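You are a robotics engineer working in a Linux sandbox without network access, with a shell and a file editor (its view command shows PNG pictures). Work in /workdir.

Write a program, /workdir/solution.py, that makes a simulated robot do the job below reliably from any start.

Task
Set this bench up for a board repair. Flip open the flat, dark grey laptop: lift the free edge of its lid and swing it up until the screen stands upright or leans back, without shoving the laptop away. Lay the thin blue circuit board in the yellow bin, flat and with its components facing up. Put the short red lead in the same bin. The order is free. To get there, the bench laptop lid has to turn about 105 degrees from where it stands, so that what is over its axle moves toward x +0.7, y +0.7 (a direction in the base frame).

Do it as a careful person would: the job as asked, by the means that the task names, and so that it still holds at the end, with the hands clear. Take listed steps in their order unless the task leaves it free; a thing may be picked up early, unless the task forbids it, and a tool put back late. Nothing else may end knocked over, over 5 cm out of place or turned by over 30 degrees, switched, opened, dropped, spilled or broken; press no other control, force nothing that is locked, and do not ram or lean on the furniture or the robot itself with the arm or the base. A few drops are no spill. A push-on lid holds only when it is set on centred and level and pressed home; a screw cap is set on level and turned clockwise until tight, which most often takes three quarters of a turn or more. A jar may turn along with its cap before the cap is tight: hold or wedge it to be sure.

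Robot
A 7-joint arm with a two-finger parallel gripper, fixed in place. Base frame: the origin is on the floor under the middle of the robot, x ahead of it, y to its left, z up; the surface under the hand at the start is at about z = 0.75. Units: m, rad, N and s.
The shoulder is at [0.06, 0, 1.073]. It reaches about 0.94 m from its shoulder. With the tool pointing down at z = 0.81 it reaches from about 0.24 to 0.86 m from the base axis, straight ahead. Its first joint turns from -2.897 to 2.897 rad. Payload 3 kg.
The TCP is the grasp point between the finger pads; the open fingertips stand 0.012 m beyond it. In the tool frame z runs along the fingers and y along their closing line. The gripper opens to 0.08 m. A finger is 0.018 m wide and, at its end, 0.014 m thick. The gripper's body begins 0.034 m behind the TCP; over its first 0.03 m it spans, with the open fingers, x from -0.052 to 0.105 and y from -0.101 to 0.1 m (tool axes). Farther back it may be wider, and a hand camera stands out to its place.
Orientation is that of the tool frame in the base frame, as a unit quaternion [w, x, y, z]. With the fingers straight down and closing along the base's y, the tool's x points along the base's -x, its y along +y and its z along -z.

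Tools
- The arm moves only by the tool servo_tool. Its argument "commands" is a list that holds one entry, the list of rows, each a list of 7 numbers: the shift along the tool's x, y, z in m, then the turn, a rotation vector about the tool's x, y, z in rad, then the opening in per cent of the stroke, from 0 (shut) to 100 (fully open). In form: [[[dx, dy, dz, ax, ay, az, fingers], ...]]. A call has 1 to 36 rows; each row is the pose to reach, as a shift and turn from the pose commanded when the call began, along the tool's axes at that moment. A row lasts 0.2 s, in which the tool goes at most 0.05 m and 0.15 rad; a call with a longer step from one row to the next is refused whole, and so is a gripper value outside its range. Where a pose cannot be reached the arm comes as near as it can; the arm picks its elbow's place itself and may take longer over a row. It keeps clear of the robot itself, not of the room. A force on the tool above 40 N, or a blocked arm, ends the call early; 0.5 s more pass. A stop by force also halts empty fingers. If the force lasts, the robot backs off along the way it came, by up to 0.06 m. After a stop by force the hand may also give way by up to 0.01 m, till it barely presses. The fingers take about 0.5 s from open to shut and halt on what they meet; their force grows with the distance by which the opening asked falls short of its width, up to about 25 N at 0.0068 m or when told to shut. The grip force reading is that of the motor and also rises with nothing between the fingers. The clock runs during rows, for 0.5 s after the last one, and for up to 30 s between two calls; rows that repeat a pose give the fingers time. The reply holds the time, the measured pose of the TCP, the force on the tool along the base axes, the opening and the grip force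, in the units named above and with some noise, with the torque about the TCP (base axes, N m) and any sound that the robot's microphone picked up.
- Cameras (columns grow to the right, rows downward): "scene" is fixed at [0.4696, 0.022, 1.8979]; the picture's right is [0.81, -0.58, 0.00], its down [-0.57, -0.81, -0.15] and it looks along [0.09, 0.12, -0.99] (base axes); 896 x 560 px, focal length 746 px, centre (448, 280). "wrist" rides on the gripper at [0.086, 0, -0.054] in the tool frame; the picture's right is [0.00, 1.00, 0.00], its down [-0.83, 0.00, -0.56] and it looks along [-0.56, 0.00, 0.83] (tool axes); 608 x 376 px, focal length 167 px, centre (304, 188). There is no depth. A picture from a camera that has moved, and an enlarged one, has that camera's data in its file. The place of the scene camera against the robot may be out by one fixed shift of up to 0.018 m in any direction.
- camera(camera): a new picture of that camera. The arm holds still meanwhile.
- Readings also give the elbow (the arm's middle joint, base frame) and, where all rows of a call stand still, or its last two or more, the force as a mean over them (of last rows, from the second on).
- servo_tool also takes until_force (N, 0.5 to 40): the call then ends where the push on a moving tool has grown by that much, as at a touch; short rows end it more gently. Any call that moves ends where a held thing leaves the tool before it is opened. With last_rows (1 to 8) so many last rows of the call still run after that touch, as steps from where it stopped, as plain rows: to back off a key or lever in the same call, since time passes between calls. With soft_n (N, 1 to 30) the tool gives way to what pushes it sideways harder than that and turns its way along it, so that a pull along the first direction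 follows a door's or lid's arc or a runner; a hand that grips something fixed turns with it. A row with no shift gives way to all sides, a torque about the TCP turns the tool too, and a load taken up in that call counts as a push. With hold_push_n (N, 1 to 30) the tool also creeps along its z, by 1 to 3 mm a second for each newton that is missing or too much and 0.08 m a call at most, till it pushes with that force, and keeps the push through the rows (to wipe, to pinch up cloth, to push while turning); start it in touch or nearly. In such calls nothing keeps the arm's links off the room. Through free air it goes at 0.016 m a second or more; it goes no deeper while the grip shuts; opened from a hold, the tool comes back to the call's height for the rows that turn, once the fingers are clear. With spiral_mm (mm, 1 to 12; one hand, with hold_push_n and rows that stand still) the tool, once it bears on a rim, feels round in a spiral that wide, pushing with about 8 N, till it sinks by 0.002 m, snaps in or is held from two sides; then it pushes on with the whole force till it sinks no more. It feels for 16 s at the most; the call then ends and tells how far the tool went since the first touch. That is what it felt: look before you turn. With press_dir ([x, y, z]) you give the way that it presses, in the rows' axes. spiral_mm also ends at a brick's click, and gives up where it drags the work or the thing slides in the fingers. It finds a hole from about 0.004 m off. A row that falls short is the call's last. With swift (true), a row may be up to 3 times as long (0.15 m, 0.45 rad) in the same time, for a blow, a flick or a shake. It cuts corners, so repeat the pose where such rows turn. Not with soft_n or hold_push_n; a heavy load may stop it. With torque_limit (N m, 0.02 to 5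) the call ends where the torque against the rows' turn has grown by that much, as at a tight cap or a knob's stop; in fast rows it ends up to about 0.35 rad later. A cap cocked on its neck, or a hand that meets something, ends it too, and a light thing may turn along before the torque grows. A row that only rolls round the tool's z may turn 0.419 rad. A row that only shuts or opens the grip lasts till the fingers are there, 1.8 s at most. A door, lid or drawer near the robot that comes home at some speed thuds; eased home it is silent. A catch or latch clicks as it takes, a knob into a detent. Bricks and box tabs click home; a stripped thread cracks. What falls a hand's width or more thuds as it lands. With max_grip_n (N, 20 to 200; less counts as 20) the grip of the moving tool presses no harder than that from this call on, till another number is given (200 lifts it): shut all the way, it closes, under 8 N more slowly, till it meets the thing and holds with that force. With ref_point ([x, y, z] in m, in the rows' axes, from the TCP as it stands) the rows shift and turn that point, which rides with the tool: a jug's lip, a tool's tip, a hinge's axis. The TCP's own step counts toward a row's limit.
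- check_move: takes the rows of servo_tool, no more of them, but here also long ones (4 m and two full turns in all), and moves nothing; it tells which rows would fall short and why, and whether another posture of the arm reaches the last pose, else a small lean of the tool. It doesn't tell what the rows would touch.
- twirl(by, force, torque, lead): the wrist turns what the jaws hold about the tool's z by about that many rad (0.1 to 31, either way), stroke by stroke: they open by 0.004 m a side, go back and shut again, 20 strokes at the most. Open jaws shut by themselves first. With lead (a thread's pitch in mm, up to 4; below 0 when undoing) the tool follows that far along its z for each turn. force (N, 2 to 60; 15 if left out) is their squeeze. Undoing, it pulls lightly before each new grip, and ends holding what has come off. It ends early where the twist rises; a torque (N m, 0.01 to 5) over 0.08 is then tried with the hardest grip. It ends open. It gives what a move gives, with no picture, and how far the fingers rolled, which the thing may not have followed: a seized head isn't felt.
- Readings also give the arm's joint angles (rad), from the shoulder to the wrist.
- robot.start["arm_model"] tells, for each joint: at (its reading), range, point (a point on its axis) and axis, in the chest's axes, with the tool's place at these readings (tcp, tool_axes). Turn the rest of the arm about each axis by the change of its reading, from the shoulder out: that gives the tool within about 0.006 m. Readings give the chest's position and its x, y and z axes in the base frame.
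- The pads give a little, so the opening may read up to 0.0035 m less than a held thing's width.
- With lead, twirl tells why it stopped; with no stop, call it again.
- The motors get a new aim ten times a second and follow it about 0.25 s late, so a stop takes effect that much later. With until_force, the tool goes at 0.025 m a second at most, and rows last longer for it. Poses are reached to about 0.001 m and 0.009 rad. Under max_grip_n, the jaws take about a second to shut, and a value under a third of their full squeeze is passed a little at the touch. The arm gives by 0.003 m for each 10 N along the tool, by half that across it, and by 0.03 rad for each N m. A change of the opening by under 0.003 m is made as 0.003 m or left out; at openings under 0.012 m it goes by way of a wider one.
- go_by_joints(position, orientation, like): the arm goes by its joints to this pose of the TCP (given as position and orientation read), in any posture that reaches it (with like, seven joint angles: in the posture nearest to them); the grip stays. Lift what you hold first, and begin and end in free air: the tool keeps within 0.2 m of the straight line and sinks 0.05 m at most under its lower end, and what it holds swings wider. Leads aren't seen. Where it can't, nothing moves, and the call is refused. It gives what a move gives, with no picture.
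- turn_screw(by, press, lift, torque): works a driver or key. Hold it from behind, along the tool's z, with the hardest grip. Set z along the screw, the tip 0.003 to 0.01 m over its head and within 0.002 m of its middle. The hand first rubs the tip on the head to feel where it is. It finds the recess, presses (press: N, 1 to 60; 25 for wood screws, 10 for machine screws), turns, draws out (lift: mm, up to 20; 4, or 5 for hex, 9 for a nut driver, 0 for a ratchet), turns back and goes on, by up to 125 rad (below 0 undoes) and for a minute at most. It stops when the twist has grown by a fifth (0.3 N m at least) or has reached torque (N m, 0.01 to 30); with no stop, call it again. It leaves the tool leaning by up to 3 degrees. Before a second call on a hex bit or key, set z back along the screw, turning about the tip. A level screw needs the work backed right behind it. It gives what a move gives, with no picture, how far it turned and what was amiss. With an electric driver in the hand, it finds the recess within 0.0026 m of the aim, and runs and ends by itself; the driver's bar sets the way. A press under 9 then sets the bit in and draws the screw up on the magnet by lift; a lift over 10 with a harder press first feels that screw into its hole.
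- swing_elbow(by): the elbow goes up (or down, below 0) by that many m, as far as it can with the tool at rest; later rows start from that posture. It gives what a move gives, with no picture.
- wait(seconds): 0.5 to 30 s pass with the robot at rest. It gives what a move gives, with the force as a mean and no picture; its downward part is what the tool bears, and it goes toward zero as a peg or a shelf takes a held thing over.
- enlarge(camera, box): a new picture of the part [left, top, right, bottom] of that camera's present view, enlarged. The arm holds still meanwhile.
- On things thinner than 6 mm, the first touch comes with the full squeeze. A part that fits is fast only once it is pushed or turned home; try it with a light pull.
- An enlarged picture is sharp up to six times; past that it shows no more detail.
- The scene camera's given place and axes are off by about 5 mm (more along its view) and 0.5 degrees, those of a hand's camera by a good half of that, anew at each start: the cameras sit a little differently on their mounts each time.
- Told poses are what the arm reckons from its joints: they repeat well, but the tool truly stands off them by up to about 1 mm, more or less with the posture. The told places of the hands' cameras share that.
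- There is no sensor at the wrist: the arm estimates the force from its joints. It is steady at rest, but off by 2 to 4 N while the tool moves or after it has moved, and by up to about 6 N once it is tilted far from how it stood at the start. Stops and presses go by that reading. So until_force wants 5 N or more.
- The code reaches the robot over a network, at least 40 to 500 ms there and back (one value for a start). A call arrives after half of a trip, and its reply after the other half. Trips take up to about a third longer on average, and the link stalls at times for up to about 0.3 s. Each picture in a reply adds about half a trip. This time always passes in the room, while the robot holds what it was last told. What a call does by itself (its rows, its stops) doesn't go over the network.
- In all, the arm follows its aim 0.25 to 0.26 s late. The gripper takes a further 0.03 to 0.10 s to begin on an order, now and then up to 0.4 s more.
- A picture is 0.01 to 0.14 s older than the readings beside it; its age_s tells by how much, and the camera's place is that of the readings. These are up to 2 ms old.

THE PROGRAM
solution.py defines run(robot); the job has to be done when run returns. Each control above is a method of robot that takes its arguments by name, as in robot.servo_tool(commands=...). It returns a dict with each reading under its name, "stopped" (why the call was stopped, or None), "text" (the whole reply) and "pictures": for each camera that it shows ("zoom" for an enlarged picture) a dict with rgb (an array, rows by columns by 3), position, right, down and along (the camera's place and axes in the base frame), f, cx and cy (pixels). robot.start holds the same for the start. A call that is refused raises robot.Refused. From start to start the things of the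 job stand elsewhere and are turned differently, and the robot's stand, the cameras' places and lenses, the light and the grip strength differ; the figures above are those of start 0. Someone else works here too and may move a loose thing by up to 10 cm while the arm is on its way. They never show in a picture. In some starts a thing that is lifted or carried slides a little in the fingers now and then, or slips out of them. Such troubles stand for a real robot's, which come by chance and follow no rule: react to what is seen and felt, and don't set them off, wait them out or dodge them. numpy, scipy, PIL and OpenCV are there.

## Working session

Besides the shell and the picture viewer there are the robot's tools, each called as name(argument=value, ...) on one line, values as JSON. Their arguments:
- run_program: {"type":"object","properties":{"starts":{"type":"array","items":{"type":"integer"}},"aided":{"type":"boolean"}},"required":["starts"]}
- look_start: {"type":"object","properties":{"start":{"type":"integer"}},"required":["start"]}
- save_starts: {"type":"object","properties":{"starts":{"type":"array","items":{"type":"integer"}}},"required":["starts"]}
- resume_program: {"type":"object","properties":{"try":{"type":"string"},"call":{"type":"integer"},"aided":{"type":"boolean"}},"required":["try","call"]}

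Start 0 reads:
time_s: 0.0
position: [0.4287, 0.3353, 1.1402]
orientation: [-0.001, 0.0, 1.0, -0.001]
contact_force: [0.0, 0.0, 0.0]
torque: [0.0, 0.0, 0.0]
opening: 0.0799
gripper_force: 0.0
joint angles: [0.721, -0.19, 0.016, 2.103, 0.003, 1.229, 0.735]
elbow: [0.0749, 0.015, 1.399]
chest position: [-0.0, -0.0001, 1.0729]
chest axes: [[1.0, 0.0, 0.0], [0.0, 1.0, 0.0], [0.0, 0.0, 1.0]]
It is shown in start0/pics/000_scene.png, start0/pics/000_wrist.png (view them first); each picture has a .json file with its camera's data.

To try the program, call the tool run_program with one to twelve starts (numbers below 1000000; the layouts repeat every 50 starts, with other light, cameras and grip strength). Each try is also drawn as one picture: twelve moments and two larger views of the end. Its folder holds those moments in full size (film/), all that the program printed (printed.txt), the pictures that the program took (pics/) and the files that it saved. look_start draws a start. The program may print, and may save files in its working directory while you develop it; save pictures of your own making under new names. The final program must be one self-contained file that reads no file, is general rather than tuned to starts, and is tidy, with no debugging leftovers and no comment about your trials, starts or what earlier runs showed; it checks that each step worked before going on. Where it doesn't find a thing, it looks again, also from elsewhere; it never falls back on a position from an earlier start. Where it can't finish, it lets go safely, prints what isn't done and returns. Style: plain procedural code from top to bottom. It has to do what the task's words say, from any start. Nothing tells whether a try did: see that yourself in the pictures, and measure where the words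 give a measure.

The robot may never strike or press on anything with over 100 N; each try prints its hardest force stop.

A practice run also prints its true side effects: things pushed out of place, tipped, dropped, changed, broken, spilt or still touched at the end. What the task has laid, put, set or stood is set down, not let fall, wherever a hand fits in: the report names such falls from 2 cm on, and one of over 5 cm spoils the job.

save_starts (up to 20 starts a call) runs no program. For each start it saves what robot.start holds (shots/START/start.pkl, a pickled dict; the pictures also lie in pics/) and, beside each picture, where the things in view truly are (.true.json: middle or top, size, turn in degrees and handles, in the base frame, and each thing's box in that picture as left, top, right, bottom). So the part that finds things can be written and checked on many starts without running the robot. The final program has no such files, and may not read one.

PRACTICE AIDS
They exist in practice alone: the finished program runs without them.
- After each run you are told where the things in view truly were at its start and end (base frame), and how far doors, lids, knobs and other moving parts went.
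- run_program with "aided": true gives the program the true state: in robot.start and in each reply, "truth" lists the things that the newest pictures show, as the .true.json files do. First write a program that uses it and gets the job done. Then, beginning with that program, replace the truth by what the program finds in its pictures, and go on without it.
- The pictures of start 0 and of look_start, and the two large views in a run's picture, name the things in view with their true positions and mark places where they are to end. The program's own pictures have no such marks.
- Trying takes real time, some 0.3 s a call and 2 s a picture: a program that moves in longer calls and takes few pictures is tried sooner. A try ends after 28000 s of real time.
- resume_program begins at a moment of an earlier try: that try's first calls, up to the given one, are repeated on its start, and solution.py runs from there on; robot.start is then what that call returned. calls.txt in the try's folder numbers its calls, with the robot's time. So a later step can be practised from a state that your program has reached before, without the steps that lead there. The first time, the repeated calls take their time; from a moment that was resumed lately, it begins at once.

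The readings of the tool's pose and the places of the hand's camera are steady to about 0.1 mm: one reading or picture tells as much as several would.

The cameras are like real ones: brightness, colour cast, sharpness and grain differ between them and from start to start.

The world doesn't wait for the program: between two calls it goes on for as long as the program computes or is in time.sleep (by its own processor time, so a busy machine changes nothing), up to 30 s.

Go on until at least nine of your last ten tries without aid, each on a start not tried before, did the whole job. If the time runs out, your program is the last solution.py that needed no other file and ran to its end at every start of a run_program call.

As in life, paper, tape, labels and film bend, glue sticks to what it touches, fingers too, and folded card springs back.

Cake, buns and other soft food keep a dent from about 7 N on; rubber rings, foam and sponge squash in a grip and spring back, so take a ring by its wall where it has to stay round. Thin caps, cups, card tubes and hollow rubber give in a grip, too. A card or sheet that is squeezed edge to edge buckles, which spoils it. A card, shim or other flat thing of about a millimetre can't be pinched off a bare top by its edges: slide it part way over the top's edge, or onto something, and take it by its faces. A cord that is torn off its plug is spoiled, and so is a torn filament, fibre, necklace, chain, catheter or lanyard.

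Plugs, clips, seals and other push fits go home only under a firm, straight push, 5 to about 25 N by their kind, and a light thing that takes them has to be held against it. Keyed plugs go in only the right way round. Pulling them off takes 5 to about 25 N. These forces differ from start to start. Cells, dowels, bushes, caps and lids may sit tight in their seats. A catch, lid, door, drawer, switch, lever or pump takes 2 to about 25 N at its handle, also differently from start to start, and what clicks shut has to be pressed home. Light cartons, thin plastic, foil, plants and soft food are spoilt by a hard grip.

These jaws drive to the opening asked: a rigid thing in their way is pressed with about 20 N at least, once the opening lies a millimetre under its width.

```bash
cd /workdir; ls -laR . | head -50; cat start0/pics/*.json; nproc; python3 -c "import cv2, scipy, numpy; print(cv2.__version__, scipy.__version__, numpy.__version__)"
```

```text
.:
total 16
drwxr-xr-x  4 agent agent 4096 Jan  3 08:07 .
drwxr-xr-x 22 root  root  4096 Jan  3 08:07 ..
drwxr-xr-x  2 agent agent 4096 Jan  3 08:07 pics
drwxr-xr-x  3 agent agent 4096 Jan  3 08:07 start0

./pics:
total 8
drwxr-xr-x 2 agent agent 4096 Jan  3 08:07 .
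drwxr-xr-x 4 agent agent 4096 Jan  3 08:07 ..

./start0:
total 12
drwxr-xr-x 3 agent agent 4096 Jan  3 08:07 .
drwxr-xr-x 4 agent agent 4096 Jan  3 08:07 ..
drwxr-xr-x 2 agent agent 4096 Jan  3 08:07 pics

./start0/pics:
total 912
drwxr-xr-x 2 agent agent   4096 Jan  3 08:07 .
drwxr-xr-x 3 agent agent   4096 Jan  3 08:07 ..
-rw-r--r-- 1 agent agent    196 Jan  1  1970 000_scene.json
-rw-r--r-- 1 agent agent 581359 Jan  1  1970 000_scene.png
-rw-r--r-- 1 agent agent    196 Jan  1  1970 000_wrist.json
-rw-r--r-- 1 agent agent 335279 Jan  1  1970 000_wrist.png
{"position": [0.4696, 0.022, 1.8979], "right": [0.8149, -0.5796, 0.0], "down": [-0.5733, -0.806, -0.1471], "along": [0.0853, 0.1199, -0.9891], "f": 745.9, "cx": 448.0, "cy": 280.0, "age_s": 0.051}{"position": [0.3441, 0.3361, 1.1941], "right": [0.0003, 1.0, -0.0013], "down": [0.8275, 0.0005, 0.5615], "along": [0.5615, -0.0012, -0.8275], "f": 166.6, "cx": 304.0, "cy": 188.0, "age_s": 0.049}2
4.12.0 1.16.1 2.3.5
```

View /workdir/start0/pics/000_scene.png

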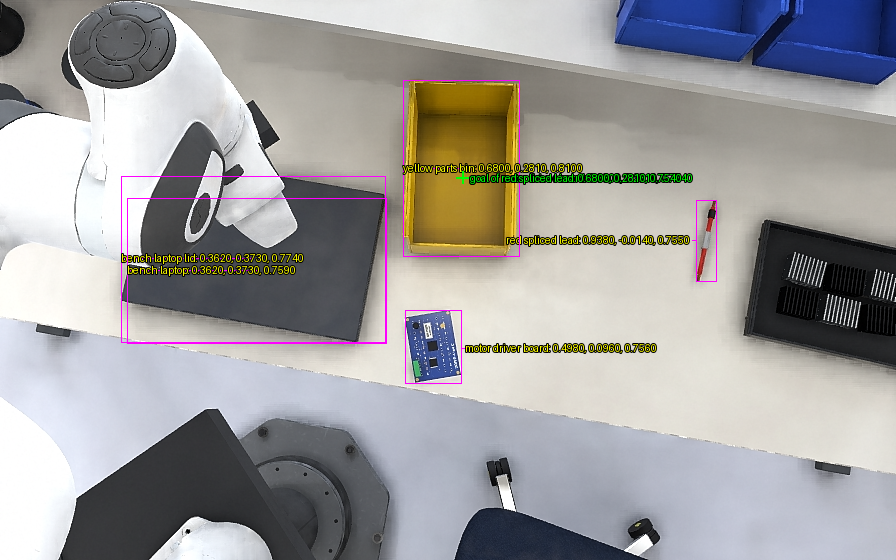

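View /workdir/start0/pics/000_wrist.png

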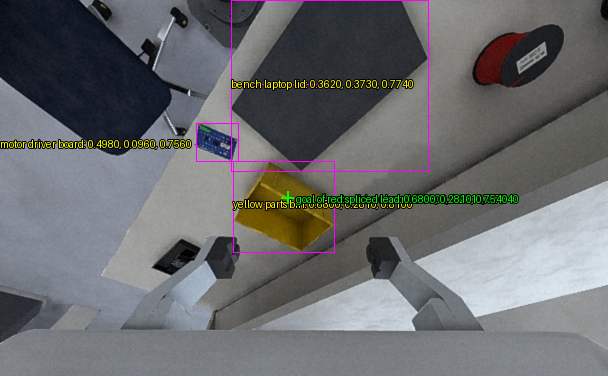

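save_starts(starts=[0,1,2,3,4,5,6,7,8,9,10,11,12,13,14,15,16,17,18,19])

```text
shots/0: start.pkl, pics/000_scene.true.json, pics/000_wrist.true.json
shots/1: start.pkl, pics/000_scene.true.json, pics/000_wrist.true.json
shots/2: start.pkl, pics/000_scene.true.json, pics/000_wrist.true.json
shots/3: start.pkl, pics/000_scene.true.json, pics/000_wrist.true.json
shots/4: start.pkl, pics/000_scene.true.json, pics/000_wrist.true.json
shots/5: start.pkl, pics/000_scene.true.json, pics/000_wrist.true.json
shots/6: start.pkl, pics/000_scene.true.json, pics/000_wrist.true.json
shots/7: start.pkl, pics/000_scene.true.json, pics/000_wrist.true.json
shots/8: start.pkl, pics/000_scene.true.json, pics/000_wrist.true.json
shots/9: start.pkl, pics/000_scene.true.json, pics/000_wrist.true.json
shots/10: start.pkl, pics/000_scene.true.json, pics/000_wrist.true.json
shots/11: start.pkl, pics/000_scene.true.json, pics/000_wrist.true.json
shots/12: start.pkl, pics/000_scene.true.json, pics/000_wrist.true.json
shots/13: start.pkl, pics/000_scene.true.json, pics/000_wrist.true.json
shots/14: start.pkl, pics/000_scene.true.json, pics/000_wrist.true.json
shots/15: start.pkl, pics/000_scene.true.json, pics/000_wrist.true.json
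shots/16: start.pkl, pics/000_scene.true.json, pics/000_wrist.true.json
shots/17: start.pkl, pics/000_scene.true.json, pics/000_wrist.true.json
shots/18: start.pkl, pics/000_scene.true.json, pics/000_wrist.true.json
shots/19: start.pkl, pics/000_scene.true.json, pics/000_wrist.true.json
```

```bash
cd /workdir; ls shots/0 shots/0/pics; cat shots/0/pics/000_scene.true.json; echo; cat shots/0/pics/000_wrist.true.json; echo; python3 -c "
import pickle
d=pickle.load(open('shots/0/start.pkl','rb'))
for k,v in d.items():
    if k=='pictures':
        for c,p in v.items(): print(c,{a:(b if a!='rgb' else b.shape) for a,b in p.items()})
    else: print(k,':',v)
"
```

```text
shots/0:
pics
start.pkl

shots/0/pics:
000_scene.json
000_scene.png
000_scene.true.json
000_wrist.json
000_wrist.png
000_wrist.true.json
{"time_s": 0.0, "things": [{"name": "bench laptop lid", "centre": [0.362, 0.373, 0.774], "handles": [[0.284, 0.296, 0.774]], "moves": "turns", "axis": [-0.71, 0.71, 0.0], "pivot": [0.443, 0.455, 0.772], "now": -0.0, "shut_open": [0.0, 125.0], "box": [121, 176, 385, 342]}, {"name": "motor driver board", "centre": [0.498, 0.096, 0.756], "size": [0.1, 0.07, 0.013], "yaw": 65.0, "tilt": 0, "foot_top_z": [0.75, 0.763], "box": [405, 310, 461, 383]}, {"name": "yellow parts bin 901", "top": [0.68, 0.281, 0.754], "size": [0.136, 0.216], "yaw": -37.0}, {"name": "red spliced lead", "centre": [0.938, -0.014, 0.755], "size": [0.13, 0.01, 0.01], "yaw": -139.0, "tilt": 0, "foot_top_z": [0.75, 0.76], "box": [696, 200, 716, 281]}, {"name": "bench laptop", "centre": [0.362, 0.373, 0.759], "size": [0.36, 0.23, 0.018], "yaw": -45.0, "tilt": 0, "foot_top_z": [0.75, 0.768], "box": [127, 198, 386, 343]}, {"name": "yellow parts bin", "centre": [0.68, 0.281, 0.81], "size": [0.158, 0.23, 0.12], "yaw":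 -37.0, "tilt": 0, "foot_top_z": [0.75, 0.87], "box": [403, 80, 519, 256]}]}
{"time_s": 0.0, "things": [{"name": "bench laptop lid", "centre": [0.362, 0.373, 0.774], "handles": [[0.284, 0.296, 0.774]], "moves": "turns", "axis": [-0.71, 0.71, 0.0], "pivot": [0.443, 0.455, 0.772], "now": -0.0, "shut_open": [0.0, 125.0], "box": [231, 0, 428, 171]}, {"name": "motor driver board", "centre": [0.498, 0.096, 0.756], "size": [0.1, 0.07, 0.013], "yaw": 65.0, "tilt": 0, "foot_top_z": [0.75, 0.763], "box": [196, 123, 238, 161]}, {"name": "yellow parts bin 901", "top": [0.68, 0.281, 0.754], "size": [0.136, 0.216], "yaw": -37.0}, {"name": "red spliced lead", "centre": [0.938, -0.014, 0.755], "size": [0.13, 0.01, 0.01], "yaw": -139.0, "tilt": 0, "foot_top_z": [0.75, 0.76]}, {"name": "bench laptop", "centre": [0.362, 0.373, 0.759], "size": [0.36, 0.23, 0.018], "yaw": -45.0, "tilt": 0, "foot_top_z": [0.75, 0.768]}, {"name": "yellow parts bin", "centre": [0.68, 0.281, 0.81], "size": [0.158, 0.23, 0.12], "yaw": -37.0, "tilt": 0, "foot_top_z": [0.75, 0.87], "box": [233, 161, 334, 252]}]}
stopped : None
text : time_s: 0.0
position: [0.4287, 0.3353, 1.1402]
orientation: [-0.001, 0.0, 1.0, -0.001]
contact_force: [0.0, 0.0, 0.0]
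torque: [0.0, 0.0, 0.0]
opening: 0.0799
gripper_force: 0.0
joint angles: [0.721, -0.19, 0.016, 2.103, 0.003, 1.229, 0.735]
elbow: [0.0749, 0.015, 1.399]
chest position: [-0.0, -0.0001, 1.0729]
chest axes: [[1.0, 0.0, 0.0], [0.0, 1.0, 0.0], [0.0, 0.0, 1.0]]
time_s : 0.0
position : [0.4287, 0.3353, 1.1402]
orientation : [-0.001, 0.0, 1.0, -0.001]
contact_force : [0.0, 0.0, 0.0]
torque : [0.0, 0.0, 0.0]
opening : 0.0799
gripper_force : 0.0
joint angles : [0.721, -0.19, 0.016, 2.103, 0.003, 1.229, 0.735]
elbow : [0.0749, 0.015, 1.399]
chest position : [-0.0, -0.0001, 1.0729]
chest axes : [[1.0, 0.0, 0.0], [0.0, 1.0, 0.0], [0.0, 0.0, 1.0]]
scene {'position': array([0.4696, 0.022 , 1.8979]), 'right': array([ 0.8149, -0.5796,  0.    ]), 'down': array([-0.5733, -0.806 , -0.1471]), 'along': array([ 0.0853,  0.1199, -0.9891]), 'f': 745.9, 'cx': 448.0, 'cy': 280.0, 'age_s': 0.051, 'rgb': (560, 896, 3)}
wrist {'position': array([0.3441, 0.3361, 1.1941]), 'right': array([ 3.0e-04,  1.0e+00, -1.3e-03]), 'down': array([8.275e-01, 5.000e-04, 5.615e-01]), 'along': array([ 0.5615, -0.0012, -0.8275]), 'f': 166.6, 'cx': 304.0, 'cy': 188.0, 'age_s': 0.049, 'rgb': (376, 608, 3)}
arm_model : {'at': [0.721, -0.18989, 0.01553, 2.10365, 0.00314, 1.22924, 0.73566], 'range': [[-2.86234, 2.86234], [-1.72788, 1.72788], [-2.86234, 2.86234], [0.10472, 3.03687], [-2.86234, 2.86234], [-0.57596, 3.12414], [-3.64774, 2.07694]], 'point': [[0.06, 0.0, 0.0], [0.06, 0.0, 0.0], [0.0152, -0.0394, 0.3103], [0.0752, 0.0151, 0.3259], [0.3638, 0.2764, 0.2745], [0.3638, 0.2764, 0.2745], [0.429, 0.3354, 0.1673]], 'axis': [[0.0, 0.0, 1.0], [-0.6601, 0.7511, 0.0], [-0.1418, -0.1246, 0.982], [-0.6715, 0.741, -0.0029], [0.6985, 0.6317, -0.3363], [-0.6708, 0.7417, 0.0], [-0.001, -0.0009, -1.0]], 'slides': [False, False, False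, False, False, False, False], 'tcp': [0.4289, 0.3353, 0.0673], 'tool_axes': [[-1.0, 0.0004, 0.001], [0.0004, 1.0, -0.0009], [-0.001, -0.0009, -1.0]]}
```

```bash
cd /workdir; cat > tools.py <<'E'
import pickle, json, numpy as np, cv2
def load(s):
    d=pickle.load(open(f'shots/{s}/start.pkl','rb'))
    T={}
    for c in ('wrist','scene'):
        for t in json.load(open(f'shots/{s}/pics/000_{c}.true.json'))['things']:
            T[t['name']]=t
    return d,T
def sheet(ims,cols,path,scale=1.0,labels=None):
    out=[]
    for i,im in enumerate(ims):
        im=cv2.resize(np.ascontiguousarray(im),None,fx=scale,fy=scale,interpolation=cv2.INTER_AREA)
        if labels: cv2.putText(im,str(labels[i]),(5,20),0,0.7,(255,0,255),2)
        out.append(im)
    h=max(o.shape[0] for o in out); w=max(o.shape[1] for o in out)
    rows=(len(out)+cols-1)//cols
    S=np.zeros((rows*h,cols*w,3),np.uint8)
    for i,o in enumerate(out):
        S[(i//cols)*h:(i//cols)*h+o.shape[0],(i%cols)*w:(i%cols)*w+o.shape[1]]=o
    cv2.imwrite(path,S[:,:,::-1])
E
python3 -c "
from tools import *
A=[];B=[]
for s in range(20):
    d,T=load(s)
    A.append(d['pictures']['scene']['rgb']);B.append(d['pictures']['wrist']['rgb'])
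    print(s,d['position'],d['orientation'],d['chest position'],d['pictures']['scene']['position'],d['pictures']['scene']['f'],d['pictures']['wrist']['f'])
    for n,t in T.items(): print('   ',{k:v for k,v in t.items() if k not in('box','moves','tilt')})
sheet(A[:6],2,'pics/a.png',1,list(range(6)));sheet(A[6:12],2,'pics/b.png',1,list(range(6,12)));sheet(A[12:],2,'pics/c.png',1,list(range(12,20)));sheet(B,4,'pics/w.png',0.8,list(range(20)))
"
```

```text
0 [0.4287, 0.3353, 1.1402] [-0.001, 0.0, 1.0, -0.001] [-0.0, -0.0001, 1.0729] [0.4696 0.022  1.8979] 745.9 166.6
    {'name': 'bench laptop lid', 'centre': [0.362, 0.373, 0.774], 'handles': [[0.284, 0.296, 0.774]], 'axis': [-0.71, 0.71, 0.0], 'pivot': [0.443, 0.455, 0.772], 'now': -0.0, 'shut_open': [0.0, 125.0]}
    {'name': 'motor driver board', 'centre': [0.498, 0.096, 0.756], 'size': [0.1, 0.07, 0.013], 'yaw': 65.0, 'foot_top_z': [0.75, 0.763]}
    {'name': 'yellow parts bin 901', 'top': [0.68, 0.281, 0.754], 'size': [0.136, 0.216], 'yaw': -37.0}
    {'name': 'red spliced lead', 'centre': [0.938, -0.014, 0.755], 'size': [0.13, 0.01, 0.01], 'yaw': -139.0, 'foot_top_z': [0.75, 0.76]}
    {'name': 'bench laptop', 'centre': [0.362, 0.373, 0.759], 'size': [0.36, 0.23, 0.018], 'yaw': -45.0, 'foot_top_z': [0.75, 0.768]}
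    {'name': 'yellow parts bin', 'centre': [0.68, 0.281, 0.81], 'size': [0.158, 0.23, 0.12], 'yaw': -37.0, 'foot_top_z': [0.75, 0.87]}
1 [0.4229, 0.3145, 1.1286] [0.001, 0.0, 1.0, 0.0] [0.0001, 0.0, 1.0731] [ 0.4204 -0.0982  1.9335] 769.3 166.6
    {'name': 'bench laptop lid', 'centre': [0.38, 0.356, 0.774], 'handles': [[0.302, 0.278, 0.774]], 'axis': [-0.71, 0.71, 0.0], 'pivot': [0.461, 0.437, 0.772], 'now': -0.0, 'shut_open': [0.0, 125.0]}
    {'name': 'motor driver board', 'centre': [0.758, -0.041, 0.756], 'size': [0.1, 0.07, 0.013], 'yaw': 38.0, 'foot_top_z': [0.75, 0.763]}
    {'name': 'yellow parts bin 901', 'top': [0.698, 0.264, 0.754], 'size': [0.136, 0.216], 'yaw': -37.0}
    {'name': 'red spliced lead', 'centre': [0.87, -0.234, 0.755], 'size': [0.13, 0.01, 0.01], 'yaw': 103.0, 'foot_top_z': [0.75, 0.76]}
    {'name': 'bench laptop', 'centre': [0.38, 0.356, 0.759], 'size': [0.36, 0.23, 0.018], 'yaw': -45.0, 'foot_top_z': [0.75, 0.768]}
    {'name': 'yellow parts bin', 'centre': [0.698, 0.264, 0.81], 'size': [0.158, 0.23, 0.12], 'yaw': -37.0, 'foot_top_z': [0.75, 0.87]}
2 [0.4549, -0.2183, 1.1948] [0.0, 0.0, 1.0, 0.0] [-0.0, -0.0, 1.073] [ 0.8226 -0.3575  1.8069] 508.8 166.6
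    {'name': 'bench laptop lid', 'centre': [0.624, 0.04, 0.774], 'handles': [[0.514, 0.04, 0.774]], 'axis': [0.0, 1.0, 0.0], 'pivot': [0.739, 0.04, 0.772], 'now': -0.0, 'shut_open': [0.0, 125.0]}
    {'name': 'motor driver board', 'centre': [0.45, -0.375, 0.756], 'size': [0.1, 0.07, 0.013], 'yaw': -6.0, 'foot_top_z': [0.75, 0.763]}
    {'name': 'yellow parts bin 901', 'top': [0.784, -0.25, 0.754], 'size': [0.136, 0.216], 'yaw': -82.0}
    {'name': 'red spliced lead', 'centre': [0.75, -0.522, 0.755], 'size': [0.13, 0.01, 0.01], 'yaw': -107.0, 'foot_top_z': [0.75, 0.76]}
3 [0.3888, 0.1397, 1.1354] [0.0, 0.0, 1.0, 0.0] [-0.0, 0.0001, 1.0729] [0.3528 0.0886 1.8374] 615.6 166.6
    {'name': 'bench laptop lid', 'centre': [0.402, 0.458, 0.774], 'handles': [[0.324, 0.38, 0.774]], 'axis': [-0.71, 0.71, 0.0], 'pivot': [0.483, 0.54, 0.772], 'now': -0.0, 'shut_open': [0.0, 125.0]}
    {'name': 'motor driver board', 'centre': [0.604, 0.066, 0.756], 'size': [0.1, 0.07, 0.013], 'yaw': 122.0, 'foot_top_z': [0.75, 0.763]}
    {'name': 'yellow parts bin 901', 'top': [0.72, 0.366, 0.754], 'size': [0.136, 0.216], 'yaw': -37.0}
    {'name': 'red spliced lead', 'centre': [0.918, 0.259, 0.755], 'size': [0.13, 0.01, 0.01], 'yaw': 22.0, 'foot_top_z': [0.75, 0.76]}
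4 [-0.0834, 0.4778, 1.1904] [0.0, 0.0, 1.0, 0.0] [-0.0001, -0.0, 1.0729] [0.0444 0.5343 1.8121] 671.9 166.6
    {'name': 'bench laptop lid', 'centre': [0.054, 0.62, 0.774], 'handles': [[0.054, 0.51, 0.774]], 'axis': [-1.0, 0.0, 0.0], 'pivot': [0.054, 0.735, 0.772], 'now': -0.0, 'shut_open': [0.0, 125.0]}
    {'name': 'motor driver board', 'centre': [0.353, 0.532, 0.756], 'size': [0.1, 0.07, 0.013], 'yaw': -138.0, 'foot_top_z': [0.75, 0.763]}
    {'name': 'yellow parts bin 901', 'top': [0.344, 0.78, 0.754], 'size': [0.136, 0.216], 'yaw': 8.0}
    {'name': 'red spliced lead', 'centre': [0.547, 0.668, 0.755], 'size': [0.13, 0.01, 0.01], 'yaw': 29.0, 'foot_top_z': [0.75, 0.76]}
5 [0.5424, 0.0106, 1.1791] [0.0, 0.0, 1.0, -0.002] [-0.0, 0.0001, 1.073] [0.2894 0.384  1.823 ] 681.2 166.6
    {'name': 'bench laptop lid', 'centre': [0.363, 0.443, 0.774], 'handles': [[0.286, 0.365, 0.774]], 'axis': [-0.71, 0.71, 0.0], 'pivot': [0.445, 0.524, 0.772], 'now': -0.0, 'shut_open': [0.0, 125.0]}
    {'name': 'motor driver board', 'centre': [0.549, 0.111, 0.756], 'size': [0.1, 0.07, 0.013], 'yaw': -93.0, 'foot_top_z': [0.75, 0.763]}
    {'name': 'yellow parts bin 901', 'top': [0.682, 0.351, 0.754], 'size': [0.136, 0.216], 'yaw': -37.0}
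    {'name': 'red spliced lead', 'centre': [0.781, 0.094, 0.755], 'size': [0.13, 0.01, 0.01], 'yaw': 166.0, 'foot_top_z': [0.75, 0.76]}
6 [0.3798, 0.2436, 1.169] [0.0, 0.0, 1.0, -0.001] [0.0001, 0.0, 1.0732] [0.5891 0.4342 1.8259] 769.3 166.6
    {'name': 'bench laptop lid', 'centre': [0.439, 0.367, 0.774], 'handles': [[0.361, 0.289, 0.774]], 'axis': [-0.71, 0.71, 0.0], 'pivot': [0.521, 0.448, 0.772], 'now': -0.0, 'shut_open': [0.0, 125.0]}
    {'name': 'motor driver board', 'centre': [0.573, 0.165, 0.756], 'size': [0.1, 0.07, 0.013], 'yaw': -125.0, 'foot_top_z': [0.75, 0.763]}
    {'name': 'yellow parts bin 901', 'top': [0.757, 0.275, 0.754], 'size': [0.136, 0.216], 'yaw': -37.0}
    {'name': 'red spliced lead', 'centre': [0.897, 0.102, 0.755], 'size': [0.13, 0.01, 0.01], 'yaw': 122.0, 'foot_top_z': [0.75, 0.76]}
    {'name': 'bench laptop', 'centre': [0.439, 0.367, 0.759], 'size': [0.36, 0.23, 0.018], 'yaw': -45.0, 'foot_top_z': [0.75, 0.768]}
7 [0.3735, -0.0197, 1.2163] [0.0, 0.0, 1.0, 0.0] [0.0002, 0.0, 1.0728] [0.3446 0.1589 1.8881] 642.0 166.6
    {'name': 'bench laptop lid', 'centre': [0.3, 0.427, 0.774], 'handles': [[0.222, 0.349, 0.774]], 'axis': [-0.71, 0.71, 0.0], 'pivot': [0.381, 0.508, 0.772], 'now': -0.0, 'shut_open': [0.0, 125.0]}
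    {'name': 'motor driver board', 'centre': [0.58, 0.048, 0.756], 'size': [0.1, 0.07, 0.013], 'yaw': -108.0, 'foot_top_z': [0.75, 0.763]}
    {'name': 'yellow parts bin 901', 'top': [0.618, 0.335, 0.754], 'size': [0.136, 0.216], 'yaw': -37.0}
    {'name': 'red spliced lead', 'centre': [0.725, -0.004, 0.755], 'size': [0.13, 0.01, 0.01], 'yaw': -9.0, 'foot_top_z': [0.75, 0.76]}
8 [0.3754, 0.0275, 1.2223] [0.0, 0.002, 1.0, 0.0] [-0.0001, 0.0001, 1.0731] [ 0.3939 -0.6474  1.831 ] 514.9 166.6
    {'name': 'bench laptop lid', 'centre': [0.57, -0.123, 0.774], 'handles': [[0.46, -0.123, 0.774]], 'axis': [0.0, 1.0, 0.0], 'pivot': [0.685, -0.123, 0.772], 'now': -0.0, 'shut_open': [0.0, 125.0]}
    {'name': 'motor driver board', 'centre': [0.578, -0.672, 0.756], 'size': [0.1, 0.07, 0.013], 'yaw': -110.0, 'foot_top_z': [0.75, 0.763]}
    {'name': 'yellow parts bin 901', 'top': [0.73, -0.413, 0.754], 'size': [0.136, 0.216], 'yaw': -82.0}
    {'name': 'red spliced lead', 'centre': [0.431, -0.656, 0.755], 'size': [0.13, 0.01, 0.01], 'yaw': 75.0, 'foot_top_z': [0.75, 0.76]}
9 [0.1407, 0.4674, 1.1381] [0.0, 0.0, 1.0, 0.0] [0.0001, -0.0001, 1.073] [ 0.2817 -0.0103  1.7355] 593.7 166.6
    {'name': 'bench laptop lid', 'centre': [0.274, 0.462, 0.774], 'handles': [[0.196, 0.384, 0.774]], 'axis': [-0.71, 0.71, 0.0], 'pivot': [0.355, 0.543, 0.772], 'now': -0.0, 'shut_open': [0.0, 125.0]}
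    {'name': 'motor driver board', 'centre': [0.423, 0.132, 0.756], 'size': [0.1, 0.07, 0.013], 'yaw': -145.0, 'foot_top_z': [0.75, 0.763]}
    {'name': 'yellow parts bin 901', 'top': [0.592, 0.37, 0.754], 'size': [0.136, 0.216], 'yaw': -37.0}
    {'name': 'red spliced lead', 'centre': [0.515, 0.221, 0.755], 'size': [0.13, 0.01, 0.01], 'yaw': -56.0, 'foot_top_z': [0.75, 0.76]}
    {'name': 'bench laptop', 'centre': [0.274, 0.462, 0.759], 'size': [0.36, 0.23, 0.018], 'yaw': -45.0, 'foot_top_z': [0.75, 0.768]}
    {'name': 'blue wire spool', 'centre': [0.198, 0.721, 0.783], 'size': [0.087, 0.087, 0.066], 'yaw': -45.0, 'foot_top_z': [0.75, 0.816]}
10 [0.1747, 0.4952, 1.198] [0.0, 0.0, 1.0, 0.0] [-0.0, -0.0001, 1.0731] [0.4019 0.2489 1.8613] 497.6 166.6
    {'name': 'bench laptop lid', 'centre': [0.354, 0.41, 0.774], 'handles': [[0.276, 0.332, 0.774]], 'axis': [-0.71, 0.71, 0.0], 'pivot': [0.435, 0.491, 0.772], 'now': -0.0, 'shut_open': [0.0, 125.0]}
    {'name': 'motor driver board', 'centre': [0.597, 0.093, 0.756], 'size': [0.1, 0.07, 0.013], 'yaw': 179.0, 'foot_top_z': [0.75, 0.763]}
    {'name': 'yellow parts bin 901', 'top': [0.672, 0.318, 0.754], 'size': [0.136, 0.216], 'yaw': -37.0}
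    {'name': 'red spliced lead', 'centre': [0.739, -0.009, 0.755], 'size': [0.13, 0.01, 0.01], 'yaw': 6.0, 'foot_top_z': [0.75, 0.76]}
11 [0.4009, 0.0871, 1.2132] [-0.001, 0.0, 1.0, 0.0] [0.0001, -0.0001, 1.073] [0.5735 0.0159 1.8451] 659.2 166.6
    {'name': 'bench laptop lid', 'centre': [0.543, 0.263, 0.774], 'handles': [[0.465, 0.185, 0.774]], 'axis': [-0.71, 0.71, 0.0], 'pivot': [0.624, 0.344, 0.772], 'now': -0.0, 'shut_open': [0.0, 125.0]}
    {'name': 'motor driver board', 'centre': [0.64, -0.009, 0.756], 'size': [0.1, 0.07, 0.013], 'yaw': 128.0, 'foot_top_z': [0.75, 0.763]}
    {'name': 'yellow parts bin 901', 'top': [0.861, 0.171, 0.754], 'size': [0.136, 0.216], 'yaw': -37.0}
    {'name': 'red spliced lead', 'centre': [0.933, -0.025, 0.755], 'size': [0.13, 0.01, 0.01], 'yaw': 1.0, 'foot_top_z': [0.75, 0.76]}
12 [0.4225, 0.119, 1.1983] [0.0, 0.0, 1.0, -0.001] [0.0001, 0.0001, 1.0729] [0.6717 0.2964 1.8346] 594.8 166.6
    {'name': 'bench laptop lid', 'centre': [0.339, 0.397, 0.774], 'handles': [[0.261, 0.319, 0.774]], 'axis': [-0.71, 0.71, 0.0], 'pivot': [0.42, 0.478, 0.772], 'now': -0.0, 'shut_open': [0.0, 125.0]}
    {'name': 'motor driver board', 'centre': [0.754, 0.116, 0.756], 'size': [0.1, 0.07, 0.013], 'yaw': -37.0, 'foot_top_z': [0.75, 0.763]}
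    {'name': 'yellow parts bin 901', 'top': [0.657, 0.305, 0.754], 'size': [0.136, 0.216], 'yaw': -37.0}
    {'name': 'red spliced lead', 'centre': [0.704, 0.048, 0.755], 'size': [0.13, 0.01, 0.01], 'yaw': 154.0, 'foot_top_z': [0.75, 0.76]}
13 [0.2371, 0.3644, 1.2199] [0.0, 0.0, 1.0, 0.0] [0.0, -0.0, 1.073] [0.3143 0.0247 1.7719] 629.0 166.6
    {'name': 'bench laptop lid', 'centre': [0.354, 0.523, 0.774], 'handles': [[0.276, 0.445, 0.774]], 'axis': [-0.71, 0.71, 0.0], 'pivot': [0.435, 0.604, 0.772], 'now': -0.0, 'shut_open': [0.0, 125.0]}
    {'name': 'motor driver board', 'centre': [0.538, 0.162, 0.756], 'size': [0.1, 0.07, 0.013], 'yaw': 88.0, 'foot_top_z': [0.75, 0.763]}
    {'name': 'yellow parts bin 901', 'top': [0.672, 0.431, 0.754], 'size': [0.136, 0.216], 'yaw': -37.0}
    {'name': 'red spliced lead', 'centre': [0.66, 0.097, 0.755], 'size': [0.13, 0.01, 0.01], 'yaw': 25.0, 'foot_top_z': [0.75, 0.76]}
14 [0.3625, 0.3479, 1.2012] [0.0, 0.0, 1.0, 0.0] [-0.0002, -0.0, 1.0729] [0.5189 0.5352 1.8386] 769.3 166.6
    {'name': 'bench laptop lid', 'centre': [0.409, 0.397, 0.774], 'handles': [[0.331, 0.32, 0.774]], 'axis': [-0.71, 0.71, 0.0], 'pivot': [0.49, 0.479, 0.772], 'now': -0.0, 'shut_open': [0.0, 125.0]}
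    {'name': 'motor driver board', 'centre': [0.631, 0.114, 0.756], 'size': [0.1, 0.07, 0.013], 'yaw': 116.0, 'foot_top_z': [0.75, 0.763]}
    {'name': 'yellow parts bin 901', 'top': [0.727, 0.305, 0.754], 'size': [0.136, 0.216], 'yaw': -37.0}
    {'name': 'red spliced lead', 'centre': [0.803, -0.144, 0.755], 'size': [0.13, 0.01, 0.01], 'yaw': 96.0, 'foot_top_z': [0.75, 0.76]}
    {'name': 'bench laptop', 'centre': [0.409, 0.397, 0.759], 'size': [0.36, 0.23, 0.018], 'yaw': -45.0, 'foot_top_z': [0.75, 0.768]}
15 [0.4709, -0.1749, 1.1563] [0.0, -0.001, 1.0, -0.002] [0.0, -0.0, 1.0731] [0.319  0.2361 1.7832] 508.5 166.6
    {'name': 'bench laptop lid', 'centre': [0.48, 0.326, 0.774], 'handles': [[0.402, 0.248, 0.774]], 'axis': [-0.71, 0.71, 0.0], 'pivot': [0.562, 0.407, 0.772], 'now': -0.0, 'shut_open': [0.0, 125.0]}
    {'name': 'motor driver board', 'centre': [0.61, 0.025, 0.756], 'size': [0.1, 0.07, 0.013], 'yaw': 26.0, 'foot_top_z': [0.75, 0.763]}
    {'name': 'yellow parts bin 901', 'top': [0.798, 0.234, 0.754], 'size': [0.136, 0.216], 'yaw': -37.0}
    {'name': 'red spliced lead', 'centre': [0.892, 0.091, 0.755], 'size': [0.13, 0.01, 0.01], 'yaw': 15.0, 'foot_top_z': [0.75, 0.76]}
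16 [0.3738, 0.3091, 1.1229] [-0.001, 0.0, 1.0, 0.001] [-0.0001, -0.0, 1.0729] [0.5606 0.5326 1.7847] 703.1 166.6
    {'name': 'bench laptop lid', 'centre': [0.481, 0.396, 0.774], 'handles': [[0.403, 0.318, 0.774]], 'axis': [-0.71, 0.71, 0.0], 'pivot': [0.562, 0.477, 0.772], 'now': -0.0, 'shut_open': [0.0, 125.0]}
    {'name': 'motor driver board', 'centre': [0.66, 0.062, 0.756], 'size': [0.1, 0.07, 0.013], 'yaw': -152.0, 'foot_top_z': [0.75, 0.763]}
    {'name': 'yellow parts bin 901', 'top': [0.799, 0.304, 0.754], 'size': [0.136, 0.216], 'yaw': -37.0}
    {'name': 'red spliced lead', 'centre': [0.863, 0.132, 0.755], 'size': [0.13, 0.01, 0.01], 'yaw': -88.0, 'foot_top_z': [0.75, 0.76]}
    {'name': 'bench laptop', 'centre': [0.481, 0.396, 0.759], 'size': [0.36, 0.23, 0.018], 'yaw': -45.0, 'foot_top_z': [0.75, 0.768]}
17 [0.3891, 0.131, 1.1241] [0.0, 0.0, 1.0, 0.0] [0.0, 0.0001, 1.073] [0.6598 0.4716 1.8078] 678.0 166.6
    {'name': 'bench laptop lid', 'centre': [0.345, 0.532, 0.774], 'handles': [[0.267, 0.454, 0.774]], 'axis': [-0.71, 0.71, 0.0], 'pivot': [0.426, 0.613, 0.772], 'now': -0.0, 'shut_open': [0.0, 125.0]}
    {'name': 'motor driver board', 'centre': [0.546, 0.182, 0.756], 'size': [0.1, 0.07, 0.013], 'yaw': -73.0, 'foot_top_z': [0.75, 0.763]}
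    {'name': 'yellow parts bin 901', 'top': [0.663, 0.44, 0.754], 'size': [0.136, 0.216], 'yaw': -37.0}
    {'name': 'red spliced lead', 'centre': [0.669, 0.147, 0.755], 'size': [0.13, 0.01, 0.01], 'yaw': -108.0, 'foot_top_z': [0.75, 0.76]}
18 [0.3724, 0.1373, 1.1744] [0.0, 0.0, 1.0, 0.0] [0.0, -0.0002, 1.073] [0.5157 0.4693 1.8686] 753.5 166.6
    {'name': 'bench laptop lid', 'centre': [0.371, 0.356, 0.774], 'handles': [[0.293, 0.279, 0.774]], 'axis': [-0.71, 0.71, 0.0], 'pivot': [0.452, 0.438, 0.772], 'now': -0.0, 'shut_open': [0.0, 125.0]}
    {'name': 'motor driver board', 'centre': [0.525, 0.148, 0.756], 'size': [0.1, 0.07, 0.013], 'yaw': 80.0, 'foot_top_z': [0.75, 0.763]}
    {'name': 'yellow parts bin 901', 'top': [0.689, 0.264, 0.754], 'size': [0.136, 0.216], 'yaw': -37.0}
    {'name': 'red spliced lead', 'centre': [0.833, -0.18, 0.755], 'size': [0.13, 0.01, 0.01], 'yaw': 141.0, 'foot_top_z': [0.75, 0.76]}
19 [0.3803, -0.1948, 1.2287] [0.0, 0.0, 1.0, 0.0] [-0.0001, 0.0, 1.0729] [ 0.4757 -0.1596  1.9177] 750.7 166.6
    {'name': 'bench laptop lid', 'centre': [0.62, 0.11, 0.774], 'handles': [[0.51, 0.11, 0.774]], 'axis': [0.0, 1.0, 0.0], 'pivot': [0.735, 0.11, 0.772], 'now': -0.0, 'shut_open': [0.0, 125.0]}
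    {'name': 'motor driver board', 'centre': [0.576, -0.252, 0.756], 'size': [0.1, 0.07, 0.013], 'yaw': -133.0, 'foot_top_z': [0.75, 0.763]}
    {'name': 'yellow parts bin 901', 'top': [0.78, -0.18, 0.754], 'size': [0.136, 0.216], 'yaw': -82.0}
    {'name': 'red spliced lead', 'centre': [0.662, -0.563, 0.755], 'size': [0.13, 0.01, 0.01], 'yaw': -68.0, 'foot_top_z': [0.75, 0.76]}
```

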